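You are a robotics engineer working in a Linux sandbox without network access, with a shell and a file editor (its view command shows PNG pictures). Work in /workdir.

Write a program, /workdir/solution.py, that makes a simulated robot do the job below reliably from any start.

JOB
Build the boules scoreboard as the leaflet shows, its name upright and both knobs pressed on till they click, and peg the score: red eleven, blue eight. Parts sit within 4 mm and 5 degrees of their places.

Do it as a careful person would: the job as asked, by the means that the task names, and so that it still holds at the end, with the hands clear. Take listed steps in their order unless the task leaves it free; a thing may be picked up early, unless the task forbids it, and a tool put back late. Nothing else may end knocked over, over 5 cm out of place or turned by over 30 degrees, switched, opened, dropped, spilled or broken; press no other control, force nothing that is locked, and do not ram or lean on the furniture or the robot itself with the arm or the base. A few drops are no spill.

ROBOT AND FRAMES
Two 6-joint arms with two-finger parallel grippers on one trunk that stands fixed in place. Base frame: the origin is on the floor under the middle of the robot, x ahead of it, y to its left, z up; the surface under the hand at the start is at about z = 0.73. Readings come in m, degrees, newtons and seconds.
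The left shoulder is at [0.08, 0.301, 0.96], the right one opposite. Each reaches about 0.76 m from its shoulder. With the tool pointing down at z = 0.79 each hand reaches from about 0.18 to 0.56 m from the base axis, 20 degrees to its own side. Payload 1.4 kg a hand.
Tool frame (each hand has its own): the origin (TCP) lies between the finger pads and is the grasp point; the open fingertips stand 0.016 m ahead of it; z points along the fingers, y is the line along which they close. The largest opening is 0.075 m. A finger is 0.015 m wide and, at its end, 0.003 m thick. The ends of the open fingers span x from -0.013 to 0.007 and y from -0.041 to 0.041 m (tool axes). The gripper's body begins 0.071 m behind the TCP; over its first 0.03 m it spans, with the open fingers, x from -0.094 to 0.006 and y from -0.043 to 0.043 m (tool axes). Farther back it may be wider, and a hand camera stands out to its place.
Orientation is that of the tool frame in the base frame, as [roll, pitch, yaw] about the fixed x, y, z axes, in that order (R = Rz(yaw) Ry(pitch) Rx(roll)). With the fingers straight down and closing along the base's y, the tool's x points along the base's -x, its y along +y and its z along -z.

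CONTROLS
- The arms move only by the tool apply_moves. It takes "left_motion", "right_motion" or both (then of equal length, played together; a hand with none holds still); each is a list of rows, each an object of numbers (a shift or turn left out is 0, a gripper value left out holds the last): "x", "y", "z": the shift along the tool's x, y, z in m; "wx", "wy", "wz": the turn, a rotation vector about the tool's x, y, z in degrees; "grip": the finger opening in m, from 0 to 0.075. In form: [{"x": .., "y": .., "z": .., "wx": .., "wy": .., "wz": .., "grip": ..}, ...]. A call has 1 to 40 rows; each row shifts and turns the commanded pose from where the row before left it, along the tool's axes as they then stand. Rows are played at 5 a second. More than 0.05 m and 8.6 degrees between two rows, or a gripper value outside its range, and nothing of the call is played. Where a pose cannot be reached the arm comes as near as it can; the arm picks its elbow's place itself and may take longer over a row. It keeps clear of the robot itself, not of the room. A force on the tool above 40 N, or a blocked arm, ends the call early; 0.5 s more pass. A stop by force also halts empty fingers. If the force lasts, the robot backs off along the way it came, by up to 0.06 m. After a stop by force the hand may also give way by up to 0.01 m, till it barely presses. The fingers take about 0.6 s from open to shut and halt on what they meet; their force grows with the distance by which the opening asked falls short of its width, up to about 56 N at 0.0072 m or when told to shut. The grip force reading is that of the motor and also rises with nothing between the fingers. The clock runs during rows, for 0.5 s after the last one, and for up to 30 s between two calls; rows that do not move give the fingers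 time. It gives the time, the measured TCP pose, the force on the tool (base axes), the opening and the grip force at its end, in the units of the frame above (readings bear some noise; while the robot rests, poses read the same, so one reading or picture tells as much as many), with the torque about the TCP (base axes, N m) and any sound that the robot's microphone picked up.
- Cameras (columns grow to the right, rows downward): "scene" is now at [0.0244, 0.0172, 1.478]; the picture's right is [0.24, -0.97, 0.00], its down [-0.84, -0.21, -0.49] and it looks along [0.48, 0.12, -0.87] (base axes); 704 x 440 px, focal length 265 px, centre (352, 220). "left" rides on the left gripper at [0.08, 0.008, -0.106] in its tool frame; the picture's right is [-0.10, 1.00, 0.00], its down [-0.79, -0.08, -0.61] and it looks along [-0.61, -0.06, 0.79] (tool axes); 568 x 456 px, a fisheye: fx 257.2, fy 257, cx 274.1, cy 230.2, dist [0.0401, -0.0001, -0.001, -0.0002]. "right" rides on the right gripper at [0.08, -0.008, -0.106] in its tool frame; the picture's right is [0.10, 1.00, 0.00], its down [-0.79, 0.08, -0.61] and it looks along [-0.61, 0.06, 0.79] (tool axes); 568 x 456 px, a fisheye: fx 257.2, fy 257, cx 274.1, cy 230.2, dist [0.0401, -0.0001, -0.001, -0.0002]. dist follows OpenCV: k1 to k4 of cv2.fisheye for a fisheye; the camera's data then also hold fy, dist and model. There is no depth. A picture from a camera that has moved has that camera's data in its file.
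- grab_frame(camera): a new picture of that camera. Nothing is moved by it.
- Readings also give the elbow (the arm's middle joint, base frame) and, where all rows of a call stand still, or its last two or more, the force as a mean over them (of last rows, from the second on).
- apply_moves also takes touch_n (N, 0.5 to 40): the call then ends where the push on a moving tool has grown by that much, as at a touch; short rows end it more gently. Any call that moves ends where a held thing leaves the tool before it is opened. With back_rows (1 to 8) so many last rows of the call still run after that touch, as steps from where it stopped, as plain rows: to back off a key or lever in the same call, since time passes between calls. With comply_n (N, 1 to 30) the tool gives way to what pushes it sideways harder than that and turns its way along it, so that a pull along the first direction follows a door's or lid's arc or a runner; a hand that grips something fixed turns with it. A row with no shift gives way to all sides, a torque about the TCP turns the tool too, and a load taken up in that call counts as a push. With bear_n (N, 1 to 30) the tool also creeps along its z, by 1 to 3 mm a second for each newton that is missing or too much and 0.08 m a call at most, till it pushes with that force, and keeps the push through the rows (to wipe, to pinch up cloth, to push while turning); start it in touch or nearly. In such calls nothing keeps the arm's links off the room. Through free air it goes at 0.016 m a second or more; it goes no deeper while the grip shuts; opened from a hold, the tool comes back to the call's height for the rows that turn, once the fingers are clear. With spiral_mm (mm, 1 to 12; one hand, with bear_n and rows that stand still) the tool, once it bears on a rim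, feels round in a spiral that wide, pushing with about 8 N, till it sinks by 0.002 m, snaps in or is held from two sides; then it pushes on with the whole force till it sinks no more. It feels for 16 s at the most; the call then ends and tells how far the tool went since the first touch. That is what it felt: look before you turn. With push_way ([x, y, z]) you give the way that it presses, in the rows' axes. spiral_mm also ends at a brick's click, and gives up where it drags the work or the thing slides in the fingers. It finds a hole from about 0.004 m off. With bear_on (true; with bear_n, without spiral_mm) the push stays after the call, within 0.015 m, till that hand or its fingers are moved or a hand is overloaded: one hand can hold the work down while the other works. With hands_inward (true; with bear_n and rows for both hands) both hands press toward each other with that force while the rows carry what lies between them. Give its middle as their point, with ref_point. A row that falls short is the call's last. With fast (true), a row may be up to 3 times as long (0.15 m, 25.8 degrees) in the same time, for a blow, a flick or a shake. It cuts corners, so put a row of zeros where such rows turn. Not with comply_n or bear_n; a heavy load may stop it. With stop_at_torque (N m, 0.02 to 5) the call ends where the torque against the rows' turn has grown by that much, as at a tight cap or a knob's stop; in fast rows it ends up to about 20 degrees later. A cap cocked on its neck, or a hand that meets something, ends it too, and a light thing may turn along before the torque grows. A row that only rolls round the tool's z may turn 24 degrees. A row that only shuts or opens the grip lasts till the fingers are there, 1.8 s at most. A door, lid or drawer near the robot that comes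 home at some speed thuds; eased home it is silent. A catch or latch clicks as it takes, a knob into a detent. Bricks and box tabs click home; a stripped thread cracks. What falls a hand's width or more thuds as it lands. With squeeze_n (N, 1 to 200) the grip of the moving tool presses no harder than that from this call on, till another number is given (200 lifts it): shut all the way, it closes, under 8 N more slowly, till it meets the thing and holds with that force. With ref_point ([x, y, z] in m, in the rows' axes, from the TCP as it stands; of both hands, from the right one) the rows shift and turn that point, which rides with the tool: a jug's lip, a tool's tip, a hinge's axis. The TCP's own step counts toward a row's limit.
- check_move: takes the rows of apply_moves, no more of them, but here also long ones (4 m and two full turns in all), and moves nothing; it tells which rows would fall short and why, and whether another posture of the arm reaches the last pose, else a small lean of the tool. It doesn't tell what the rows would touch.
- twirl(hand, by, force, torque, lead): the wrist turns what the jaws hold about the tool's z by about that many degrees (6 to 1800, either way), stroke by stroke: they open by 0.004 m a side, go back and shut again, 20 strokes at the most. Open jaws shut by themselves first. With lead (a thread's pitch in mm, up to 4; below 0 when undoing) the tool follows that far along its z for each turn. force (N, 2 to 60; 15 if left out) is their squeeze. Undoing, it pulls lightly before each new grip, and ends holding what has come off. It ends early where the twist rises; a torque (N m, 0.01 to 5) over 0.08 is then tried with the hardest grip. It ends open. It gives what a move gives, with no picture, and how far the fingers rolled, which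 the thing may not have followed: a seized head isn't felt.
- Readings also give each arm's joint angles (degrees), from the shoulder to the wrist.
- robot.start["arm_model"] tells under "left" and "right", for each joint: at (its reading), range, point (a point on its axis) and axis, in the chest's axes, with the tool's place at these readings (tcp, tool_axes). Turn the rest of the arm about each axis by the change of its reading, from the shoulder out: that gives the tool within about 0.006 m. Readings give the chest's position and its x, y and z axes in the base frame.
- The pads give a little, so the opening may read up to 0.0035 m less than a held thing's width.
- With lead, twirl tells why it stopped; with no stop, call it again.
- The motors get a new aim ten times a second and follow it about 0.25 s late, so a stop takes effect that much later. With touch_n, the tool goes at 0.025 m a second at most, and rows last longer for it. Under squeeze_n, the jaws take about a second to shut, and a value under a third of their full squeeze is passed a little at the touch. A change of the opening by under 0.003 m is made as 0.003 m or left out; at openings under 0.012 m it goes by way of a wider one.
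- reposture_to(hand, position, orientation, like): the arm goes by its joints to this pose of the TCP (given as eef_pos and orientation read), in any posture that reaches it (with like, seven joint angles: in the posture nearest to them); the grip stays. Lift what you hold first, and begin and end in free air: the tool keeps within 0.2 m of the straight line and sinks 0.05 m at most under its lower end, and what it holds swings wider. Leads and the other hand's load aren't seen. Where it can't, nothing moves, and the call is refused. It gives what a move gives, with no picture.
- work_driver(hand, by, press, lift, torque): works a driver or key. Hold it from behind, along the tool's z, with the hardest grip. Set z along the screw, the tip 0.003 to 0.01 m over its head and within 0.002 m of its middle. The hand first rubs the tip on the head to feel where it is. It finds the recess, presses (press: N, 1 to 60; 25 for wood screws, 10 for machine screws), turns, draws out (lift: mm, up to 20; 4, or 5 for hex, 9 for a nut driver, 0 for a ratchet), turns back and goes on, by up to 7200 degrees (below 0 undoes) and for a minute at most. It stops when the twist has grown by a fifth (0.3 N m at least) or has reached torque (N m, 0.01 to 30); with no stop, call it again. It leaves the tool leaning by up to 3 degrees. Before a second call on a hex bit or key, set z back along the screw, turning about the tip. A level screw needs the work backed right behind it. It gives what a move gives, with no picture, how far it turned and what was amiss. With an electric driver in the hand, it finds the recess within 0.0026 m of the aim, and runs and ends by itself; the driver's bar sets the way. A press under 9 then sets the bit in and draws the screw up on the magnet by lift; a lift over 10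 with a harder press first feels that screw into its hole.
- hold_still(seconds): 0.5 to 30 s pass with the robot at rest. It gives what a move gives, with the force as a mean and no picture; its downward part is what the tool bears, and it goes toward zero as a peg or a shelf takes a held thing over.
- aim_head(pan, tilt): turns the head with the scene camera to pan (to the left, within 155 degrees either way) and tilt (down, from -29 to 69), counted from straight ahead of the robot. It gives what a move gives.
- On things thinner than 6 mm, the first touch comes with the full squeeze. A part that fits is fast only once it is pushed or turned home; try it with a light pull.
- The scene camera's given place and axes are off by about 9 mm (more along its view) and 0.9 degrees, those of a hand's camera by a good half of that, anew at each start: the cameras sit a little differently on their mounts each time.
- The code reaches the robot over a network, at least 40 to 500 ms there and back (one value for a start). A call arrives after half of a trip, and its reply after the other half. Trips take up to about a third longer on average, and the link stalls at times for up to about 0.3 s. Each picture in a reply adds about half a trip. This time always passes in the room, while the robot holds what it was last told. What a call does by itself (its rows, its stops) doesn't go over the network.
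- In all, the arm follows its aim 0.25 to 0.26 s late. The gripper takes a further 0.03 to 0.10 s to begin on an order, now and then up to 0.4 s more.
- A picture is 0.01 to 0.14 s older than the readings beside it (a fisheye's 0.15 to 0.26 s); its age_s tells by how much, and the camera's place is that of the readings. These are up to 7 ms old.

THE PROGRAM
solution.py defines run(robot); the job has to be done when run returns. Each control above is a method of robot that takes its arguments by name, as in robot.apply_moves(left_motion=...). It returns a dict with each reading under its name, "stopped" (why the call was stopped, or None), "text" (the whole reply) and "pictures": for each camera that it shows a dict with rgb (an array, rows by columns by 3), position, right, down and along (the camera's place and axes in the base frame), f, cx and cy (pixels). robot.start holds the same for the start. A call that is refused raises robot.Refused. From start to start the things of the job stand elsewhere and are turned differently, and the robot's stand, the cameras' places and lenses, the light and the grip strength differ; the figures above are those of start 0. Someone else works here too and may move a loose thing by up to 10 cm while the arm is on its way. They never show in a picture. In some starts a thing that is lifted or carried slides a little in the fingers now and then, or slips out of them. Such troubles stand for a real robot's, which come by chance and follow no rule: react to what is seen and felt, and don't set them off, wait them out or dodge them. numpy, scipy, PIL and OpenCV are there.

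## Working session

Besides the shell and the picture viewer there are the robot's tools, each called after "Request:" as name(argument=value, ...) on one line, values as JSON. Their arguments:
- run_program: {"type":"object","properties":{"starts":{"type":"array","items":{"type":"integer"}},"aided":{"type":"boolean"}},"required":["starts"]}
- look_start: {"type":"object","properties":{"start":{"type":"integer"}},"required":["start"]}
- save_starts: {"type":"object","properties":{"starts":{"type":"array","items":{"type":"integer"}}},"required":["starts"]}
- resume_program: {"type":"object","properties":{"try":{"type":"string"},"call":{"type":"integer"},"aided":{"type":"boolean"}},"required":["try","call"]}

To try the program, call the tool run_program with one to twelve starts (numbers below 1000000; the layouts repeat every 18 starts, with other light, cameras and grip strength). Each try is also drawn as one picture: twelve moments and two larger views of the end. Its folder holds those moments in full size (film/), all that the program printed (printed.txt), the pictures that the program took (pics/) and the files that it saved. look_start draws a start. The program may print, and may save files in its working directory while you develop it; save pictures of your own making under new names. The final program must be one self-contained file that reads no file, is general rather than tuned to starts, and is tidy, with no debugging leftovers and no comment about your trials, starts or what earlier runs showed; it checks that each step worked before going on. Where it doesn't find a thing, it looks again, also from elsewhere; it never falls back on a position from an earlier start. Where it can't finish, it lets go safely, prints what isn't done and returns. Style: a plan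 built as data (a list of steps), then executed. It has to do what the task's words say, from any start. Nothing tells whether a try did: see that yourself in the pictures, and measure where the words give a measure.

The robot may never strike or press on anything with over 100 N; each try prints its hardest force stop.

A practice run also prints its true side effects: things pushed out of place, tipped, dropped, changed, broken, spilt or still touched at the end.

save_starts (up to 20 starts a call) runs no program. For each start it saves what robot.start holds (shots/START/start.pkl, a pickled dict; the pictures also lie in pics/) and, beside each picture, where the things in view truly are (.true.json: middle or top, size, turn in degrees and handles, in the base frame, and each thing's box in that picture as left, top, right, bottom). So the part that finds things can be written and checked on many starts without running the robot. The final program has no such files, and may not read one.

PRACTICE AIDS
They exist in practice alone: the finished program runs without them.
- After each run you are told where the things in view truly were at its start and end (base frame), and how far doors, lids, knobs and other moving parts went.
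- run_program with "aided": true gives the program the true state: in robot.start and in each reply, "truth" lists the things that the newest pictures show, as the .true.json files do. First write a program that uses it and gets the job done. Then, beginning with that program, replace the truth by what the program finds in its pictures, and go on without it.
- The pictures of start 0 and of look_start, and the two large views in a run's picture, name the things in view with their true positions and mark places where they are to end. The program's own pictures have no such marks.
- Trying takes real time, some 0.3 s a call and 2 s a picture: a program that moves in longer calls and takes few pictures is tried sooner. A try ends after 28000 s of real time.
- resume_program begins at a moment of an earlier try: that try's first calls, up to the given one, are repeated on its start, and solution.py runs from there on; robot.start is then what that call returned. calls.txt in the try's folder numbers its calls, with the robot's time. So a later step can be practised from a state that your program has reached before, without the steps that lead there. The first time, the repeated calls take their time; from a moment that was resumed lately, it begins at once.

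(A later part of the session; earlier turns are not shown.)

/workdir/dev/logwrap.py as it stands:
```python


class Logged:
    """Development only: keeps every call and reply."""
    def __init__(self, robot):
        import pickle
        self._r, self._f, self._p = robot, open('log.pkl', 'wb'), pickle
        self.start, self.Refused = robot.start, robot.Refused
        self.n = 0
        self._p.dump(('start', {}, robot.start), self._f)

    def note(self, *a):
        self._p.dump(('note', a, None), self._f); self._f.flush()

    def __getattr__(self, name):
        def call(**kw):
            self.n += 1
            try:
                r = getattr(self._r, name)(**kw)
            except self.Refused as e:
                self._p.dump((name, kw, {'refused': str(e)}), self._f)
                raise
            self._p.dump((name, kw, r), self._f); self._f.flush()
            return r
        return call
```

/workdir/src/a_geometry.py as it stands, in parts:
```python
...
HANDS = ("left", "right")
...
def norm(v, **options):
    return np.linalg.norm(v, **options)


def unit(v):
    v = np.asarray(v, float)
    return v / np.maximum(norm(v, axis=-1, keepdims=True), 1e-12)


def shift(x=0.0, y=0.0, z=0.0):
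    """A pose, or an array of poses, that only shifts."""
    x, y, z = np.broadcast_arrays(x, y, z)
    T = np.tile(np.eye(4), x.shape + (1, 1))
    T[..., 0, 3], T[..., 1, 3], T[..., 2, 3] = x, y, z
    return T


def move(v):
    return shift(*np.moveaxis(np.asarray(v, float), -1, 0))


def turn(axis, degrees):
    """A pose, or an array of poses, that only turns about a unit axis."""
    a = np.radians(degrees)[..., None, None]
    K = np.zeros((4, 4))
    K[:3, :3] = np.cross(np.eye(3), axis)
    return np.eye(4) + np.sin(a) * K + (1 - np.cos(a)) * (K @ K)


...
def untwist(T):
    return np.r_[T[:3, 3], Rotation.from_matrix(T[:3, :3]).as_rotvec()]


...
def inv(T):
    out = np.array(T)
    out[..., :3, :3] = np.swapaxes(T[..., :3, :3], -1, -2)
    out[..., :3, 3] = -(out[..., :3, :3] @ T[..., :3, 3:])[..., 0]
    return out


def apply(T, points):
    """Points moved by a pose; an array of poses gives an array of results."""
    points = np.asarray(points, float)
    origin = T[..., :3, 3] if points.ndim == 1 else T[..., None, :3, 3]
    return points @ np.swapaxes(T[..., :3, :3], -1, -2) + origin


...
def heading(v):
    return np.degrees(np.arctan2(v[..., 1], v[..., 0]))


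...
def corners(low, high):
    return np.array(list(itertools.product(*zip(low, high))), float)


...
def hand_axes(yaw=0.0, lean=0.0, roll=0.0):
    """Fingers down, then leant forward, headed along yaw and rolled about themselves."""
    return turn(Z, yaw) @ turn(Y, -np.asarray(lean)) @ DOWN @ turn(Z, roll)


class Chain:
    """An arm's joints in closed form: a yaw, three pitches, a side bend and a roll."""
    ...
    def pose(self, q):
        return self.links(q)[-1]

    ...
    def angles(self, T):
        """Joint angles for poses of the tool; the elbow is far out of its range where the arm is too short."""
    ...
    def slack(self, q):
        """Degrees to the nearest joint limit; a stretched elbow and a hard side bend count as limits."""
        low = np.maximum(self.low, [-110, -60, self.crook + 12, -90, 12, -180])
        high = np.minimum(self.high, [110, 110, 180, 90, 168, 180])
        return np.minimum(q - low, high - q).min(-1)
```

```bash
cd /workdir/dev; cat off.py ba.py fing.py dv.py dv2.py mont.py; cat ../shots/0/pics/000_scene.true.json | head -c 3500
```

```text
# offline helpers: generic single-camera fit
from dv2 import *
CUES=['crease','hole','wood','red','blue','dark','brown','yellow','orange','white','steel','hand']
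exec(open('/workdir/dev/shape.py').read())
def samples(items,C):
    out=[]
    for k,(sh,T) in enumerate(items):
        o=sh.outline(apply(inv(T),C[:3,3])); P=apply(T,o[:,:3])
        keep=np.ones(len(P),bool)
        for j,(s2,T2) in enumerate(items):
            keep&=~s2.hides(apply(inv(T2),C[:3,3]),apply(inv(T2),P),0.0007 if j==k else -0.001)
        out.append(np.column_stack([P,o[:,3:6]@T[:3,:3].T,o[:,6:9]@T[:3,:3].T,o[:,9],np.full(len(P),k)])[keep])
    return np.vstack(out)
def handmask(p):
    m=np.zeros(p['rgb'].shape[:2],np.uint8)
    if p.get('model')!='fisheye': return m==0
    yy,xx=np.mgrid[:456,:568]
    g=cv2.blur(p['rgb'].max(2),(3,3))
    poly=np.array([(215,185),(225,350),(335,350),(330,185),(360,185),(465,320),(420,456),(170,456),(105,320),(190,185)])
    if p.get('hand')=='right': poly[:,0]=2*p['cx']-poly[:,0]
    cv2.fillPoly(m,[poly],1)
    return (m==0)&(np.hypot(xx-p['cx'],yy-p['cy'])<280)
def proj(S,C,lens):
    Ci=inv(C); u=lens.project(apply(Ci,S[:,:3])); t=lens.project(apply(Ci,S[:,:3]+1e-4*S[:,3:6]))-u; o=lens.project(apply(Ci,S[:,:3]+1e-4*S[:,6:9]))-u
    t/=np.linalg.norm(t,axis=1,keepdims=True)+1e-12; n=np.c_[-t[:,1],t[:,0]]; n*=np.where((n*o).sum(1)<0,-1,1)[:,None]
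    return u,n
def match(img,u,n,R,cue):
    s=np.arange(-R-1.5,R+1.51,0.5); t=np.c_[-n[:,1],n[:,0]]
    prof=0
    for a in (-0.8,0,0.8):
        q=(u[:,None]+s[None,:,None]*n[:,None]+a*t[:,None]).astype(np.float32)
        prof=prof+cv2.remap(img,q[...,0],q[...,1],cv2.INTER_CUBIC)/3
    d=prof[:,2:]-prof[:,:-2]; g=np.linalg.norm(d,axis=2); s=s[1:-1]
    g[cue==1]*=d[cue==1].sum(2)>0
    pk=(g[:,1:-1]>=g[:,2:])&(g[:,1:-1]>g[:,:-2])
    sc=pk*np.minimum(g[:,1:-1],30)*np.exp(-0.5*(s[1:-1]/R*1.5)**2)
    k=sc.argmax(1)+1; i=np.arange(len(u))
    a,b,c=g[i,k-1],g[i,k],g[i,k+1]
    return s[k]+0.25*(a-c)/np.minimum(a-2*b+c,-1e-6), np.minimum(b/20,1)*(sc.max(1)>3)
def inside(u,mask):
    h,w=mask.shape; k=(u[:,0]>3)&(u[:,0]<w-4)&(u[:,1]>3)&(u[:,1]<h-4)
    k[k]=mask[u[k,1].astype(int),u[k,0].astype(int)]; return k
def coarse(p,items,C,R=36):
    img=cv2.GaussianBlur(p['rgb'].astype(np.float32),(0,0),1.3); lens=Lens(p); mask=handmask(p)
    gx=cv2.Sobel(img,cv2.CV_32F,1,0)/8; gy=cv2.Sobel(img,cv2.CV_32F,0,1)/8
    S=samples(items,C); u,n=proj(S,C,lens); k=inside(u,mask)&(S[:,9]!=0); S=S[k][::2]; n=n[k][::2]
    best=(-1,None)
    O=np.stack([np.minimum(np.linalg.norm(gx*np.cos(a)+gy*np.sin(a),axis=2),12)*mask for a in np.arange(12)*np.pi/12])
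    b=np.round(np.arctan2(n[:,1],n[:,0])/np.pi*12).astype(int)%12
    for rz in np.arange(-6,6.1,1.5):
        for rx in np.arange(-7,7.1,0.7):
            for ry in np.arange(-7,7.1,0.7):
                C2=C@pose(rotvec(np.radians([rx,ry,rz]))); u=lens.project(apply(inv(C2),S[:,:3])).round().astype(int)
                v=O[b,u[:,1].clip(0,455),u[:,0].clip(0,567)].sum()
                if v>best[0]: best=(v,C2)
    return best[1]
def fitcam(p,items,C,Rs=(6,5,4,3,2,1.5,1.5)):
    img=p['rgb'].astype(np.float32); lens=Lens(p); mask=handmask(p)
    for R in Rs:
        S=samples(items,C); u,n=proj(S,C,lens); k=inside(u,mask); S,u,n=S[k],u[k],n[k]
        d,w=match(img,u,n,R,S[:,9]); tg=u+n*d[:,None]
        f=lambda x:((lens.project(apply(inv(C@pose(rotvec(x[3:]),x[:3])),S[:,:3]))-tg)*n).sum(1)*w
        o=least_squares(f,np.zeros(6),loss='cauchy',f_scale=R/4); C=C@pose(rotvec(o.x[3:]),o.x[:3])
    return C,np.mean((np.abs(o.fun)<0.5*w)),(S,tg,n,w)
def overlay(p,items,C,sc=2,crop=None):
    S=samples(items,C); u,n=proj(S,C,Lens(p))
    im=cv2.resize(p['rgb'],None,fx=sc,fy=sc,interpolation=cv2.INTER_CUBIC)
    for a,c in zip(u,S[:,9]):
        if np.abs(a).max()<2000: cv2.circle(im,(int(((a[0]+0.5)*sc-0.5)*8),int(((a[1]+0.5)*sc-0.5)*8)),8,(0,255,0) if c else (0,255,255),-1,cv2.LINE_AA,3)
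    if crop: im=im[crop[1]*sc:crop[3]*sc,crop[0]*sc:crop[2]*sc]
    return im[::-1,::-1].copy() if p.get('model')=='fisheye' else im
def shots_of(run):
    L=load(run); out=[]; last=L[0][2]
    for n,a,r in L[1:]:
        if r and 'left_eef_pos' in r: last=r
        if n=='grab_frame':
            p=dict(r['pictures'][a['camera']]); p['hand']=a['camera']; out.append((p,last))
    return L[0][2],out
def average(ps,Cs,T,xr,yr,res,step=0.01,minc=0.4,maxd=1):
    xs=np.arange(xr[0],xr[1],res); ys=np.arange(yr[1],yr[0],-res)
    G=np.stack(list(np.meshgrid(xs,ys))+[np.zeros((len(ys),len(xs)))],-1); acc=0;ws=1e-9
    for p,C in zip(ps,Cs):
        Pc=apply(inv(C)@T,G); uv=Lens(p).project(Pc).astype(np.float32); e=apply(inv(T),C[:3,3])
        d=np.linalg.norm(Pc,axis=-1); c=e[2]/d
        w=cv2.remap(handmask(p).astype(np.float32),uv[...,0],uv[...,1],cv2.INTER_LINEAR)*(c>minc)*(d<maxd)*c**2/d**4
        acc=acc+cv2.remap(p['rgb'].astype(np.float32),uv[...,0],uv[...,1],cv2.INTER_CUBIC)*w[...,None]; ws=ws+w
    im=Image.fromarray((acc/ws[...,None]).clip(0,255).astype(np.uint8)); d=ImageDraw.Draw(im)
    for x in np.arange(np.ceil(xr[0]/step),xr[1]/step)*step:
        u=(x-xr[0])/res; d.text((u+1,0),'%d'%round(x*1000),fill=(255,0,255))
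        for y in np.arange(np.ceil(yr[0]/step),yr[1]/step)*step:
            v=(yr[1]-y)/res; d.line([u-2,v,u+2,v],fill=(0,255,0)); d.line([u,v-2,u,v+2],fill=(0,255,0))
    for y in np.arange(np.ceil(yr[0]/step),yr[1]/step)*step: d.text((0,(yr[1]-y)/res-5),'%d'%round(y*1000),fill=(255,0,255))
    return im
from off import *
D0=dict(fh=25,fx=110,fy=52,mx=65,my=22,ml=33,mw=12.8,cx=24,cy=-26,cr=6.5,rx=-26,ry=-26,rr=14,
 ph=165,po=20,pi=26,pt=9,h0=16,hp=21,hx=10,hr=2.8,tl=20,tw=16,tt=6,dr=4,dl=30,
 bl=95,bw=12,bh=24,bx=65,br=4.5,
 kr=14,kz=20,ksr=11,ksh=10, gr=7,gh=18,gpr=2.5,gpl=16,
 hl=110,hw=25,hh=20,sx=-55,sw=43.5,st=3,sz=166,chx=32,jx=86,jz=37,jr=15,chr=6,chz=66)
def models(D):
    d={k:v/1000 for k,v in D.items()}; g=type('G',(),d); M={}
    f=Shape(); f.box((-g.fx,-g.fy,0),(g.fx,g.fy,g.fh),'wood')
    for s in (-1,1): f.slot(np.array([s*g.mx,g.my,g.fh]),g.ml,g.mw)
    f.hole(np.array([g.cx,g.cy,g.fh]),Z,g.cr,20); f.rod((g.rx,g.ry,g.fh),(g.rx,g.ry,.031),g.rr,'wood',ends=(1,)); M['foot']=f
    for name,s in (('red',1),('blue',-1)):
        p=Shape(); a,b=sorted((-s*g.po,s*g.pi)); p.box((a,-g.pt,0),(b,g.pt,g.ph),name)
        for k in range(14): p.hole(np.array([g.hx*(k%2*2-1),-g.pt,g.h0+g.hp*(k//2)]),-Y,g.hr,8)
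        p.box((-g.tw,-g.tt,-g.tl),(g.tw,g.tt,0),'wood',skip=('+z',)); p.rod((0,0,g.ph),(0,0,g.ph+g.dl),g.dr,'wood'); M[name]=p
    b=Shape(); b.box((-g.bl,-g.bw,0),(g.bl,g.bw,g.bh),'wood')
    for s in (-1,1): b.hole(np.array([s*g.bx,0,g.bh]),Z,g.br,16)
    M['bar']=b
    k=Shape(); k.ball((0,0,g.kz),g.kr,'steel'); k.rod((0,0,0),(0,0,g.ksh),g.ksr,'steel',ends=(0,)); M['knob']=k
    p=Shape(); p.rod((0,0,-g.gh),(0,0,0),g.gr,'yellow',ends=(0,1)); p.rod((0,0,0),(0,0,g.gpl),g.gpr,'wood',ends=(1,)); M['peg']=p
    h=Shape(); h.box((-g.hl,-g.hw,0),(g.hl,g.hw,g.hh),'brown'); h.ball((g.jx,0,g.jz),g.jr,'orange'); h.rod((g.chx,0,g.hh),(g.chx,0,g.chz),g.chr,'white',ends=(1,))
    h.box((g.sx-g.sw,-g.st,g.hh),(g.sx+g.sw,g.st,g.sz),'dark',skip=('-z',)); M['holder']=h
    return M
def lying(x,y,yaw,z,c,cx=0): return pose(turn(Z,yaw)@turn(X,-90),(x,y,z))@shift(x=-cx,z=-c)
def place(t):
    n=t['name']; x,y,z=t['centre']; yaw=t['yaw']
    if n=='red score post': return 'red',lying(x,y,yaw,z,.0885,.003)
    if n=='blue score post': return 'blue',lying(x,y,yaw,z,.0885,-.003)
    if n=='score peg': return 'peg',lying(x,y,yaw,z,-.001)
    k={'scoreboard foot':'foot','name bar':'bar','ball knob':'knob','slate holder':'holder'}.get(n)
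    if k: return k,pose(turn(Z,yaw),(x,y,.73))
def bundle(ps,Cs,objs,D,iters=5,fixed=('fx','fy','pt','bw','hl')):
    keys=list(D); nC=len(ps); nO=len(objs); N=6*nC+3*nO+len(keys)
    for it in range(iters):
        R=[3,2,1.5,1.5,1.5,1.5,1.5,1.5][it]
        M=models(D); Mp=[models({**D,k:D[k]+1e-4}) for k in keys]
        H=np.zeros((N,N)); b=np.zeros(N); tot=[]
        for i,(p,C) in enumerate(zip(ps,Cs)):
            lens=Lens(p); img=p['rgb'].astype(np.float32); mask=handmask(p)
            for j,(k,T) in enumerate(objs):
                e=apply(inv(T),C[:3,3]); o=M[k].outline(e); P=apply(T,o[:,:3]); keep=np.ones(len(P),bool)
                for j2,(k2,T2) in enumerate(objs): keep&=~M[k2].hides(apply(inv(T2),C[:3,3]),apply(inv(T2),P),0.0007 if j==j2 else -0.001)
                S=np.column_stack([P,o[:,3:6]@T[:3,:3].T,o[:,6:9]@T[:3,:3].T,o[:,9]]); u,n=proj(S,C,lens); keep&=inside(u,mask)&(apply(inv(C),P)[:,2]>0)
                if keep.sum()<5: continue
                P,u,n=P[keep],u[keep],n[keep]; d,w=match(img,u,n,R,o[keep,9])
                g=np.stack([((lens.project(apply(inv(C),P+1e-6*a))-u)*n).sum(1)/1e-6 for a in np.eye(3)],1)
                J=np.zeros((len(P),N)); J[:,6*i:6*i+3]=-g; J[:,6*i+3:6*i+6]=-np.cross(P-C[:3,3],g)
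                J[:,6*nC+3*j:6*nC+3*j+2]=g[:,:2]; J[:,6*nC+3*j+2]=np.cross(P-T[:3,3],g)[:,2]
                for m,Mk in enumerate(Mp):
                    o2=Mk[k].outline(e)
                    if len(o2)==len(o): J[:,6*nC+3*nO+m]=(((o2[keep,:3]-o[keep,:3])@T[:3,:3].T)*g).sum(1)/1e-4
                W=w**2/(1+(d/(R/4))**2)/0.3**2; H+=J.T@(J*W[:,None]); b+=J.T@(W*d); tot.append(d[w>0.5])
        pr=np.r_[np.tile([1/.02**2]*3+[1/.1**2]*3,nC),np.tile([1/.001**2]*2+[1/.02**2],nO),[1e6 if k in fixed else 1 for k in keys]]
        Hi=np.linalg.inv(H+np.diag(pr)); x=Hi@b
        Cs=[pose(rotvec(x[6*i+3:6*i+6])@C[:3,:3],C[:3,3]+x[6*i:6*i+3]) for i,C in enumerate(Cs)]
        objs=[(k,pose(rotvec(Z*x[6*nC+3*j+2])@T[:3,:3],T[:3,3]+np.r_[x[6*nC+3*j:6*nC+3*j+2],0])) for j,(k,T) in enumerate(objs)]
        D={k:D[k]+x[6*nC+3*nO+m] for m,k in enumerate(keys)}
        print(it,np.median(np.abs(np.concatenate(tot))))
    print({k:round(float(v),2) for k,v in D.items()})
    return Cs,objs,D
from ba import *
np.set_printoptions(precision=1)
NOM={'left':pose(rotvec(np.radians([-28.5,-31.4,91.7])),(.0795,.0078,-.1068)),'right':pose(rotvec(np.radians([-30.6,-27.75,81.05])),(.0795,-.0076,-.1059))}
s1=pickle.load(open('../shots/1/start.pkl','rb')); lens=Lens(s1['pictures']['left'])
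C1=NOM['left']@shift(-0.0018,-0.002,0)
def onplane(px,ax,val):
    d=C1[:3,:3]@lens.rays(px); return C1[:3,3]+d*(val-C1[ax,3])/d[ax]
# polylines, walked with the hand on the left-hand side in the picture; side: -1/+1 finger, 0 body
lines=[(-1,[onplane(p,1,-.0375) for p in [(218.5,352),(217,290),(215,225),(211.5,210)]]),
 (-1,[onplane((211.5,209),1,-.0375)]+[onplane(p,0,.006) for p in [(207,209),(188,239),(127,307),(120.5,322)]]+[onplane((168,373),2,-.068)]),
 (1,[onplane(p,1,.0375) for p in [(342.5,198),(341.5,212),(347,265),(354.5,320)]]),
 (1,[onplane((416,369),2,-.071)]+[onplane(p,0,.006) for p in [(452,321),(433,285),(426,274),(368,224),(346.5,197)]]+[onplane((342.5,197),1,.0375)]),
 (1,[onplane(p,0,.002) for p in [(353,322),(292,328)]]),
 (1,[onplane(p,0,.002) for p in [(285,336),(285.5,354)]]),
 (0,[onplane(p,0,-.085) for p in [(284,356),(221,357)]]),
 (0,[onplane(p,0,-.036) for p in [(220.5,452),(222.5,432)]]),
 (0,[onplane(p,0,-.036) for p in [(353.5,432),(355.5,452)]]),
 ]
V=np.array([v for _,l in lines for v in l]); side=np.array([s for s,l in lines for v in l]); seg=[]; k=0
for _,l in lines:
    seg+=[(k+i,k+i+1) for i in range(len(l)-1)]; k+=len(l)
A=[];TT=[]
for a,b in seg:
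    n=max(2,int(np.linalg.norm(lens.project(apply(inv(C1),V[a]))-lens.project(apply(inv(C1),V[b])))/4))
    for t in (np.arange(n)+1)/(n+1):
        r=np.zeros(len(V)); r[a]=1-t; r[b]=t; A.append(r); r=np.zeros(len(V)); r[a]=-1;r[b]=1; TT.append(r)
A=np.array(A);TT=np.array(TT)
def pts(V,hand,gap):
    W=V+np.outer(side*(gap-.075)/2,Y); m=np.array([1,1 if hand=='left' else -1,1]); return A@W*m,TT@W*m
def pr(V,hand,gap,C):
    P,T=pts(V,hand,gap); u=lens.project(apply(inv(C),P)); t=lens.project(apply(inv(C),P+1e-3*T))-u; t/=np.linalg.norm(t,axis=1,keepdims=True)
    return P,u,np.c_[-t[:,1],t[:,0]]*(1 if hand=='left' else -1)
def coarse_mount(p,hand,gap,V):
    g=cv2.GaussianBlur(np.log(p['rgb'].astype(np.float32).mean(2)+10),(0,0),1.5); gx=cv2.Sobel(g,cv2.CV_32F,1,0)/8; gy=cv2.Sobel(g,cv2.CV_32F,0,1)/8
    P,u,n=pr(V,hand,gap,NOM[hand]); a=np.arange(-.018,.0181,.0012); G=np.stack(np.meshgrid(a,a,a[::2]),-1).reshape(-1,3)
    u=lens.project(apply(inv(NOM[hand]),P[::2])[None]-G[:,None]).round().astype(int); x=u[...,0].clip(0,567); y=u[...,1].clip(0,455)
    sc=np.clip(gx[y,x]*n[::2,0]+gy[y,x]*n[::2,1],-.02,.1).sum(1)
    return NOM[hand]@pose(None,G[sc.argmax()])
def fit(data,V,Cs,Rs,free=True):
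    V0=V.copy(); nV=V.size; N=nV+6*len(data)
    for R in Rs:
        H=np.zeros((N,N)); b=np.zeros(N); tot=[]
        for i,((p,hand,gap,key),C) in enumerate(zip(data,Cs)):
            i=key; C=Cs[i]
            P,u,n=pr(V,hand,gap,C); d,w=match(p['rgb'].astype(np.float32),u,n,R,np.ones(len(u))); w=w*(u[:,1]<452)
            g=np.stack([((lens.project(apply(inv(C),P+1e-6*a))-u)*n).sum(1)/1e-6 for a in np.eye(3)],1)
            J=np.zeros((len(P),N)); m=np.array([1,1 if hand=='left' else -1,1]); J[:,:nV]=(A[:,:,None]*(g*m)[:,None,:]).reshape(len(P),-1)
            J[:,nV+6*i:nV+6*i+3]=-g; J[:,nV+6*i+3:nV+6*i+6]=-np.cross(P-C[:3,3],g)
            W=w**2/(1+(d/(R/4))**2)/0.3**2; H+=J.T@(J*W[:,None]); b+=J.T@(W*d); tot.append(np.median(np.abs(d[w>.5])))
        pw=np.r_[np.full(nV,1/(.01 if free else 1e-6)**2),np.tile([1/.005**2]*3+[1/.01**2]*3,len(data))]
        e=np.r_[(V0-V).ravel(),np.ravel([np.r_[NOM[d[1]][:3,3]-C[:3,3],logrot(NOM[d[1]][:3,:3]@C[:3,:3].T)] for d,C in zip(data,Cs)])]
        for k,ax,val in PINS: pw[3*k+ax]=1/.0001**2; e[3*k+ax]=val-V[k,ax]
        x=np.linalg.solve(H+np.diag(pw),b+pw*e); V=V+x[:nV].reshape(-1,3)
        Cs=[pose(rotvec(x[nV+6*i+3:nV+6*i+6])@C[:3,:3],C[:3,3]+x[nV+6*i:nV+6*i+3]) for i,C in enumerate(Cs)]
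        print(R,np.median(tot).round(3),np.max(tot).round(3))
    return V,Cs
PINS=[(k,1,-.0375) for k in (0,1,2,3,4)]+[(k,1,.0375) for k in (10,11,12,13,20)]
data=[]
for i in range(18):
    s=pickle.load(open(f'../shots/{i}/start.pkl','rb'))
    for h in ('left','right'): data.append((s['pictures'][h],h,.075,len(data)))
if __name__=='__main__':
    Cs=[coarse_mount(p,h,g,V) for p,h,g,_ in data]
    V,Cs=fit(data,V,Cs,(6,5,4),False); V,Cs=fit(data,V,Cs,(5,4,3,3,2,2,1.5,1.5))
    Cs=[coarse_mount(p,h,g,V) for p,h,g,_ in data]
    V,Cs=fit(data,V,Cs,(6,5,4),False); V,Cs=fit(data,V,Cs,(3,2,2,1.5,1.5))
    pickle.dump((V,Cs),open('fing.pkl','wb'))
    print(np.c_[side,V*1000])
    E=np.array([np.r_[(C[:3,3]-NOM[d[1]][:3,3])*1000,np.degrees(logrot(C[:3,:3]@NOM[d[1]][:3,:3].T))] for d,C in zip(data,Cs)]); print(E.mean(0),E.std(0),np.abs(E).max(0),E[2])
    ims=[]
    for k in (0,8,12,19,23,30):
        p,h,g,_=data[k]; im=cv2.resize(p['rgb'],None,fx=1.5,fy=1.5,interpolation=cv2.INTER_CUBIC)
        for a in pr(V,h,g,Cs[k])[1]: cv2.circle(im,(int(((a[0]+0.5)*1.5-0.5)*8),int(((a[1]+0.5)*1.5-0.5)*8)),8,(0,255,0),-1,cv2.LINE_AA,3)
        ims.append(im[260:,110:750])
    hstack(ims,cols=3)
import pickle, glob, sys
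import numpy as np
np.set_printoptions(precision=4,suppress=True,linewidth=200)
def load(run):
    f=glob.glob(f'/workdir/runs/{run}*/log.pkl')[0]
    out=[]
    with open(f,'rb') as h:
        while True:
            try: out.append(pickle.load(h))
            except Exception: break
    return out
from dv import *
import json
from PIL import Image, ImageDraw
for _f in ('kin.py','cam.py','exlib.py'): exec(open('/workdir/dev/'+_f).read())
def pic(path):
    path=glob.glob(path if path.startswith('/') else '/workdir/runs/'+path.replace('/','*/pics/')+'*.png')[0]
    p=json.load(open(path[:-4]+'.json')); p['rgb']=np.array(Image.open(path).convert('RGB')); return p
def rectify(p,C,T,xr,yr,res,step=0.01):
    """picture on the plane z=0 of frame T"""
    xs=np.arange(xr[0],xr[1],res); ys=np.arange(yr[1],yr[0],-res)
    G=np.stack(list(np.meshgrid(xs,ys))+[np.zeros((len(ys),len(xs)))],-1)
    uv=Lens(p).project(apply(inv(C)@T,G)).astype(np.float32)
    im=cv2.remap(p['rgb'],uv[...,0],uv[...,1],cv2.INTER_CUBIC)
    im=Image.fromarray(im); d=ImageDraw.Draw(im)
    if step:
        for x in np.arange(np.ceil(xr[0]/step),xr[1]/step)*step:
            u=(x-xr[0])/res; d.text((u+1,0),'%d'%round(x*1000),fill=(255,0,255))
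            for y in np.arange(np.ceil(yr[0]/step),yr[1]/step)*step:
                v=(yr[1]-y)/res; d.line([u-2,v,u+2,v],fill=(0,255,0)); d.line([u,v-2,u,v+2],fill=(0,255,0))
        for y in np.arange(np.ceil(yr[0]/step),yr[1]/step)*step: d.text((0,(yr[1]-y)/res-5),'%d'%round(y*1000),fill=(255,0,255))
    return im
def hstack(ims,out='a.png',cols=None):
    cols=cols or len(ims)
    ims=[Image.fromarray(i) if isinstance(i,np.ndarray) else i for i in ims]
    w=max(i.width for i in ims);h=max(i.height for i in ims)
    W=Image.new('RGB',(w*cols,h*((len(ims)+cols-1)//cols)))
    for k,i in enumerate(ims): W.paste(i,(w*(k%cols),h*(k//cols)))
    W.save('/workdir/pics/'+out)
#!/usr/bin/env python3
"""mont.py out cols scale files...  (hand pictures are turned upright)"""
import sys
from PIL import Image, ImageDraw
out,cols,sc=sys.argv[1],int(sys.argv[2]),float(sys.argv[3])
ims=[]
for f in sys.argv[4:]:
    crop=None
    if '@' in f:
        f,c=f.split('@'); crop=tuple(map(int,c.split(',')))
    im=Image.open(f).convert('RGB')
    if crop: im=im.crop(crop)
    if f.endswith(('_left.png','_right.png')): im=im.rotate(180)
    im=im.resize((int(im.width*sc),int(im.height*sc)),Image.LANCZOS)
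    ImageDraw.Draw(im).text((2,2),f.split('/')[-1],fill=(255,0,255))
    ims.append(im)
w=max(i.width for i in ims);h=max(i.height for i in ims)
W=Image.new('RGB',(w*min(cols,len(ims)),h*((len(ims)+cols-1)//cols)))
for k,i in enumerate(ims): W.paste(i,(w*(k%cols),h*(k//cols)))
W.save(out if '/' in out else '/workdir/pics/'+out)
{"time_s": 0.0, "things": [{"name": "scoreboard foot", "centre": [0.452, 0.267, 0.745], "size": [0.22, 0.104, 0.031], "yaw": 91.0, "tilt": 0, "foot_top_z": [0.73, 0.761], "box": [274, 184, 348, 225]}, {"name": "red score post", "centre": [0.372, 0.524, 0.739], "size": [0.046, 0.018, 0.217], "yaw": -99.0, "tilt": 90, "foot_top_z": [0.73, 0.748], "box": [204, 183, 249, 239]}, {"name": "score peg", "centre": [0.278, 0.112, 0.737], "size": [0.014, 0.014, 0.034], "yaw": -126.0, "tilt": 90, "foot_top_z": [0.73, 0.744], "box": [339, 260, 350, 269]}, {"name": "blue score post", "centre": [0.426, 0.436, 0.739], "size": [0.046, 0.018, 0.217], "yaw": -96.0, "tilt": 90, "foot_top_z": [0.73, 0.748], "box": [240, 176, 279, 230]}, {"name": "score peg", "centre": [0.31, -0.054, 0.737], "size": [0.014, 0.014, 0.034], "yaw": -114.0, "tilt": 90, "foot_top_z": [0.73, 0.744], "box": [399, 262, 407, 272]}, {"name": "slate", "centre": [0.571, 0.006, 0.816], "size": [0.087, 0.006, 0.16], "yaw": -54.0, "tilt": 0, "foot_top_z": [0.736, 0.896], "box": [385, 153, 418, 193]}, {"name": "chalk stick", "centre": [0.622, -0.064, 0.766], "size": [0.012, 0.012, 0.06], "yaw": -54.0, "tilt": 0, "foot_top_z": [0.736, 0.796], "box": [419, 170, 425, 181]}, {"name": "jack ball", "centre": [0.654, -0.108, 0.767], "size": [0.03, 0.03, 0.03], "yaw": -54.0, "tilt": 0, "foot_top_z": [0.752, 0.782], "box": [431, 167, 440, 176]}, {"name": "name bar", "centre": [0.305, 0.24, 0.742], "size": [0.19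, 0.024, 0.024], "yaw": -72.0, "tilt": 0, "foot_top_z": [0.73, 0.754], "box": [272, 238, 338, 253]}, {"name": "ball knob", "centre": [0.431, 0.071, 0.747], "size": [0.028, 0.03, 0.034], "yaw": 139.0, "tilt": 0, "foot_top_z": [0.73, 0.764], "box": [365, 215, 375, 226]}, {"name": "ball knob", "centre": [0.357, 0.089, 0.747], "size": [0.028, 0.03, 0.034], "yaw": 139.0, "tilt": 0, "foot_top_z": [0.73, 0.764], "box": [354, 235, 364, 246]}, {"name": "scoreboard leaflet", "centre": [0.672, 0.378, 0.863], "size": [0.42, 0.193, 0.265], "yaw": -86.0, "tilt": 0, "foot_top_z": [0.73, 0.995], "box": [232, 73, 362, 178]}]}
```

View /workdir/start0/pics/000_scene.png

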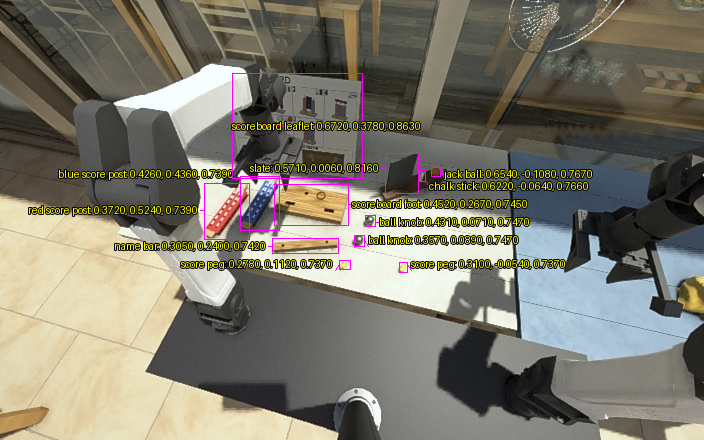

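```bash
cd /workdir; ls -la pics; ls runs/002_start1/* runs/003_start1/* | head -80; cat runs/004_start1/printed.txt | head -30
```

```text
total 12984
drwxr-xr-x 2 agent agent    4096 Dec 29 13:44 .
drwxr-xr-x 8 agent agent    4096 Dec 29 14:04 ..
-rw-r--r-- 1 agent agent 4184847 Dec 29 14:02 a.png
-rw-r--r-- 1 agent agent  793827 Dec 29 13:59 b.png
-rw-r--r-- 1 agent agent 2792203 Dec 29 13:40 sc0.png
-rw-r--r-- 1 agent agent 2669154 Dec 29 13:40 sc1.png
-rw-r--r-- 1 agent agent 2842036 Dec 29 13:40 sc2.png
runs/003_start1/calls.txt
runs/003_start1/film.png
runs/003_start1/printed.txt
runs/003_start1/solution.py

runs/002_start1/pics:
000_left.json
000_left.png
000_right.json
000_right.png
000_scene.json
000_scene.png

runs/003_start1/film:
00_0s.png
01_2s.png
02_2s.png
03_8s.png
04_14s.png
05_14s.png
06_21s.png
07_21s.png
08_27s.png
09_33s.png
10_33s.png
11_36s.png

runs/003_start1/pics:
000_left.json
000_left.png
000_right.json
000_right.png
000_scene.json
000_scene.png
003_scene.json
003_scene.png
007_left.json
007_left.png
011_left.json
011_left.png
015_left.json
015_left.png
020_left.json
020_left.png
024_left.json
024_left.png
028_left.json
028_left.png
031_left.json
031_left.png
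036_right.json
036_right.png
040_right.json
040_right.png
043_right.json
043_right.png
```

```bash
cd /workdir; dev/mont.py a.png 4 0.8 runs/003_start1/pics/0{07,11,15,20,24,28,31}_left.png runs/003_start1/pics/036_right.png
```

```text
(no output)
```

View /workdir/pics/a.png

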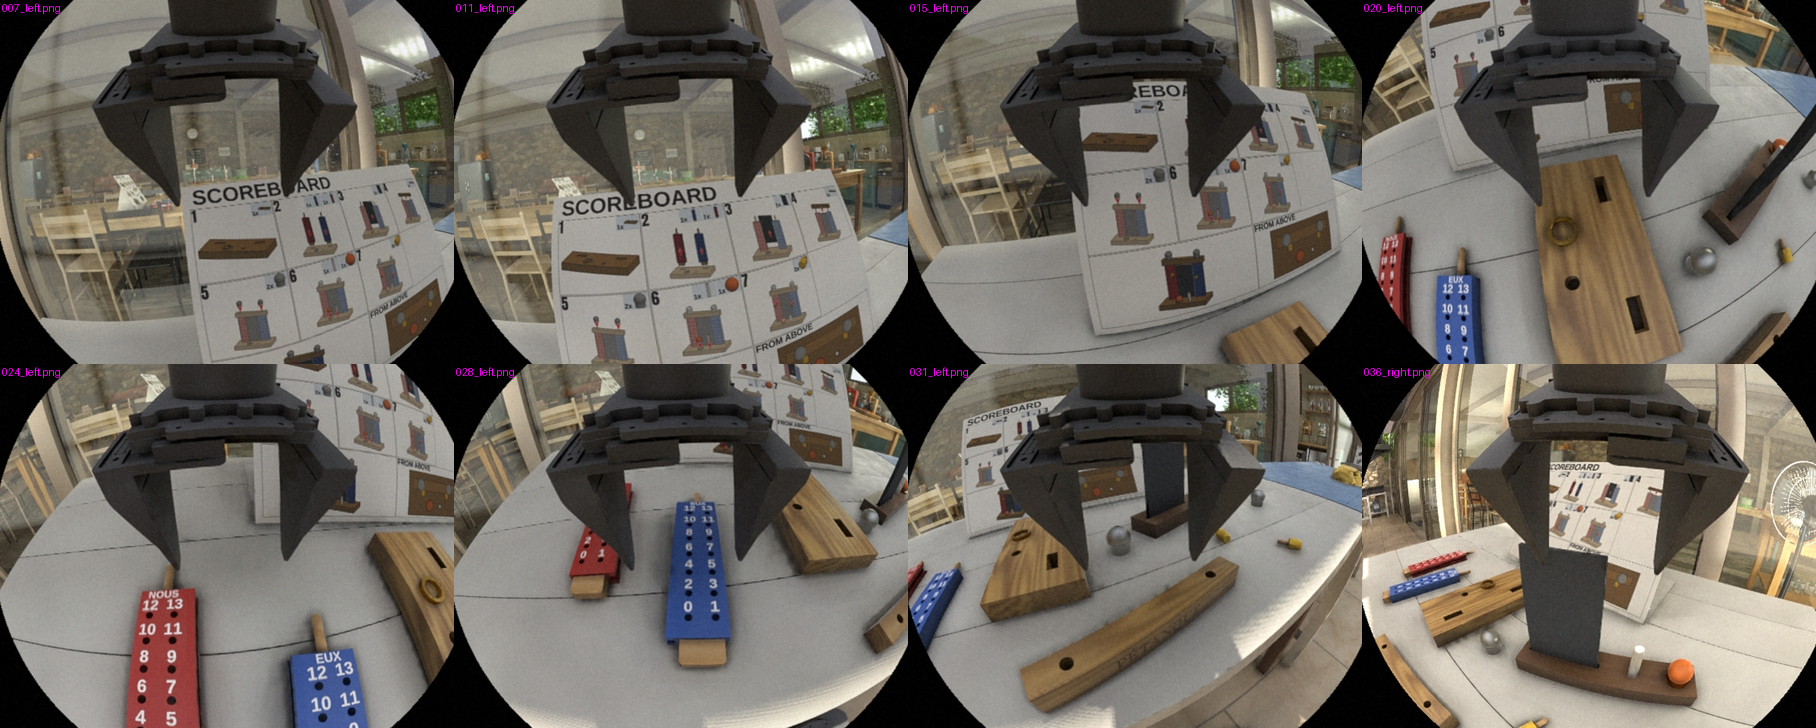

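```bash
cd /workdir; cat > dev/survey.py <<'EOF'

def read_pose(r, hand):
    T = move(r[hand+'_eef_pos']); T[:3,:3] = Rotation.from_euler('xyz', r[hand+'_orientation'], degrees=True).as_matrix(); return T

class S:
    def __init__(s, robot):
        s.r = Logged(robot); s.ch = {h: Chain(robot.start, h) for h in HANDS}
        s.cmd = {h: read_pose(robot.start, h) for h in HANDS}
        s.q = {h: s.ch[h].angles(s.cmd[h]) for h in HANDS}
    def go(s, goals, grips={}):
        n = 1
        for h, q in goals.items():
            P = s.ch[h].pose(np.linspace(s.q[h], q, 30)); 
            L = norm(np.diff(P[:,:3,3],axis=0),axis=1).max()*29; A = max(np.degrees(norm(untwist(inv(a)@b)[3:])) for a,b in zip(P,P[1:]))*29
            n = max(n, int(np.ceil(L/0.04)), int(np.ceil(A/7.5)))
        kw = {}
        for h, q in goals.items():
            rows = []
            for T in s.ch[h].pose(np.linspace(s.q[h], q, n+1)[1:]):
                e = untwist(inv(s.cmd[h])@T); s.cmd[h] = T
                rows.append(dict(zip(('x','y','z','wx','wy','wz'), map(float, np.r_[e[:3], np.degrees(e[3:])]))))
            if h in grips: rows[0]['grip'] = grips[h]
            kw[h+'_motion'] = rows; s.q[h] = np.array(q, float)
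        r = s.r.apply_moves(**kw)
        if r['stopped']: print('STOP', r['stopped'])
        s.r.note('cmd', dict(s.q))
    def shot(s, *cams):
        s.r.hold_still(seconds=0.5)
        return [s.r.grab_frame(camera=c) for c in cams]
    def polar(s, h, yaw, r, z, lean, roll=0):
        b = s.ch[h].base
        return s.ch[h].angles(shift(b[0], b[1]) @ turn(Z, yaw) @ shift(r, 0, z) @ hand_axes(0, lean, roll))
    def close(s, h, p, zmin, leans, others):
        b = s.ch[h].base; yaw = heading(np.array(p)-b); best = None
        for lean in leans:
          for d in (0.2,0.23,0.26,0.3,0.35):
            for off in (-0.5,-0.35):
                R = hand_axes(yaw, lean); dirn = R[:3,:3] @ unit(np.array([-0.61,0,0.79]) + off*np.array([-0.79,0,-0.61]))
                T = move(np.array(p) - d*dirn - R[:3,:3]@[0.08,0,-0.106]) @ R
                q = s.ch[h].angles(T); pts = apply(T, corners((-0.094,-0.06,-0.25),(0.1,0.06,-0.07)))
                tip = T[:3,3]
                if s.ch[h].slack(q) > 3 and tip[2] > zmin and np.all((pts[:,0] > 0.19)|(pts[:,2] > 0.93)) and (tip[0]>0.2 or tip[2]>0.93) and all(tip[2]>o[2] or norm(tip[:2]-o[:2])>o[3] for o in others):
                    return q

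def run(robot):
    s = S(robot)
    s.go({h: s.polar(h, heading(s.cmd[h][:3,3]-s.ch[h].base), 0.2, 0.99, 10) for h in HANDS})
    park = {'left': s.polar('left', 80, 0.2, 0.99, 10), 'right': s.polar('right', -80, 0.2, 0.99, 10)}
    s.go(park)
    truth = s.shot('scene')[0]['truth']
    th = truth['things'] if isinstance(truth, dict) else truth
    s.go({'left': s.polar('left', 40, 0.27, 1.02, 25, 0), 'right': s.polar('right', 5, 0.3, 1.02, 30, 0)}); s.shot('left', 'right')
    s.go({'left': s.polar('left', 0, 0.3, 1.02, 35, 30), 'right': s.polar('right', 40, 0.3, 1.02, 30, -25)}, {'left':0.03,'right':0.03}); s.shot('left', 'right')
    s.go({'left': s.polar('left', -40, 0.27, 1.0, 20, -20), 'right': s.polar('right', 0, 0.25, 1.02, 20, 0)}, {'left':0.0,'right':0.0}); s.shot('left')
    others = [np.r_[t['centre'][:2], 0.93, 0.14] for t in th if t['name']=='slate'] + [np.r_[t['centre'][:2], 1.03, 0.2] for t in th if 'leaflet' in t['name']]
    s.go({h: s.q[h] for h in HANDS}, {'left':0.075,'right':0.075})
    for t in th:
        if t['name']=='name bar':
            q = s.close('left', t['centre'], 0.83, (35,25,15,5), others)
            if q is not None:
                s.go({'left': q}); s.shot('left')
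    s.go({'left': s.polar('left', heading(s.ch['left'].pose(s.q['left'])[:3,3]-s.ch['left'].base), 0.25, 1.0, 20)})
    s.go({'left': park['left']})
    pegs = sorted([t for t in th if t['name']=='score peg'], key=lambda t: t['centre'][1])
    q = s.close('right', pegs[0]['centre'], 0.82, (15,5,-5,25), others)
    if q is not None:
        s.go({'right': s.polar('right', heading(np.array(pegs[0]['centre'])-s.ch['right'].base), 0.27, 1.0, 20)})
        s.go({'right': q}); s.shot('right')
EOF
cat src/a_geometry.py dev/logwrap.py dev/survey.py > solution.py; python -c "import solution"
```

```text
(no output)
```

Request:
run_program(starts=[0,2], aided=true)

```text
start 0: the program ran to its end; ended at 30 s after 25 calls; force stops 0; side effects: none; picture: runs/005_start0/film.png
truly, at the start (base frame, m): scoreboard foot middle [0.452, 0.267, 0.745], turned 91.0 degrees; red score post middle [0.372, 0.524, 0.739], turned -99.0 degrees; score peg middle [0.278, 0.112, 0.737], turned -126.0 degrees; blue score post middle [0.426, 0.436, 0.739], turned -96.0 degrees; score peg middle [0.31, -0.054, 0.737], turned -114.0 degrees; slate middle [0.571, 0.006, 0.816], turned -54.0 degrees; chalk stick middle [0.622, -0.064, 0.766], turned -54.0 degrees; jack ball middle [0.654, -0.108, 0.767], turned -54.0 degrees; name bar middle [0.305, 0.24, 0.742], turned -72.0 degrees; ball knob middle [0.431, 0.071, 0.747], turned 139.0 degrees; ball knob middle [0.357, 0.089, 0.747], turned 139.0 degrees; scoreboard leaflet middle [0.672, 0.378, 0.863], turned -86.0 degrees
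truly, at the end (base frame, m): scoreboard foot middle [0.452, 0.267, 0.745], turned 91.0 degrees; red score post middle [0.372, 0.524, 0.739], turned -99.0 degrees; score peg middle [0.278, 0.112, 0.737], turned -126.0 degrees; blue score post middle [0.426, 0.436, 0.739], turned -96.0 degrees; score peg middle [0.31, -0.054, 0.737], turned -114.0 degrees; slate middle [0.571, 0.006, 0.816], turned -54.0 degrees; chalk stick middle [0.622, -0.064, 0.766], turned -54.0 degrees; jack ball middle [0.654, -0.108, 0.767], turned -54.0 degrees; name bar middle [0.305, 0.24, 0.742], turned -72.0 degrees; ball knob middle [0.431, 0.071, 0.747], turned 139.0 degrees; ball knob middle [0.357, 0.089, 0.747], turned 139.0 degrees; slate holder middle [0.603, -0.038, 0.743], turned -54.0 degrees

start 2: the program ran to its end; ended at 36 s after 25 calls; force stops 0; side effects: none; picture: runs/005_start2/film.png
truly, at the start (base frame, m): scoreboard foot middle [0.412, 0.149, 0.745], turned -94.0 degrees; red score post middle [0.504, 0.474, 0.739], turned -101.0 degrees; score peg middle [0.328, -0.08, 0.737], turned -84.0 degrees; blue score post middle [0.36, 0.351, 0.739], turned -110.0 degrees; score peg middle [0.393, -0.162, 0.737], turned -110.0 degrees; slate middle [0.489, -0.061, 0.816], turned -88.0 degrees; chalk stick middle [0.492, -0.148, 0.766], turned -88.0 degrees; jack ball middle [0.493, -0.202, 0.767], turned -88.0 degrees; name bar middle [0.282, 0.174, 0.742], turned 108.0 degrees; ball knob middle [0.532, 0.06, 0.747], turned -18.0 degrees; ball knob middle [0.421, -0.028, 0.747], turned -78.0 degrees; slate holder middle [0.491, -0.116, 0.743], turned -88.0 degrees; scoreboard leaflet middle [0.715, 0.088, 0.863], turned -94.0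 degrees
truly, at the end (base frame, m): scoreboard foot middle [0.412, 0.149, 0.745], turned -94.0 degrees; red score post middle [0.504, 0.474, 0.739], turned -101.0 degrees; score peg middle [0.328, -0.08, 0.737], turned -84.0 degrees; blue score post middle [0.36, 0.351, 0.739], turned -110.0 degrees; score peg middle [0.393, -0.162, 0.737], turned -110.0 degrees; slate middle [0.489, -0.061, 0.816], turned -88.0 degrees; chalk stick middle [0.492, -0.148, 0.766], turned -88.0 degrees; jack ball middle [0.493, -0.202, 0.767], turned -88.0 degrees; name bar middle [0.282, 0.174, 0.742], turned 108.0 degrees; ball knob middle [0.532, 0.06, 0.747], turned -18.0 degrees; ball knob middle [0.421, -0.028, 0.747], turned -78.0 degrees; slate holder middle [0.491, -0.116, 0.743], turned -88.0 degrees; scoreboard leaflet middle [0.715, 0.088, 0.863], turned -94.0 degrees
```

```bash
ls /workdir/runs
```

```text
002_start1
003_start1
004_start1
005_start0
005_start2
```

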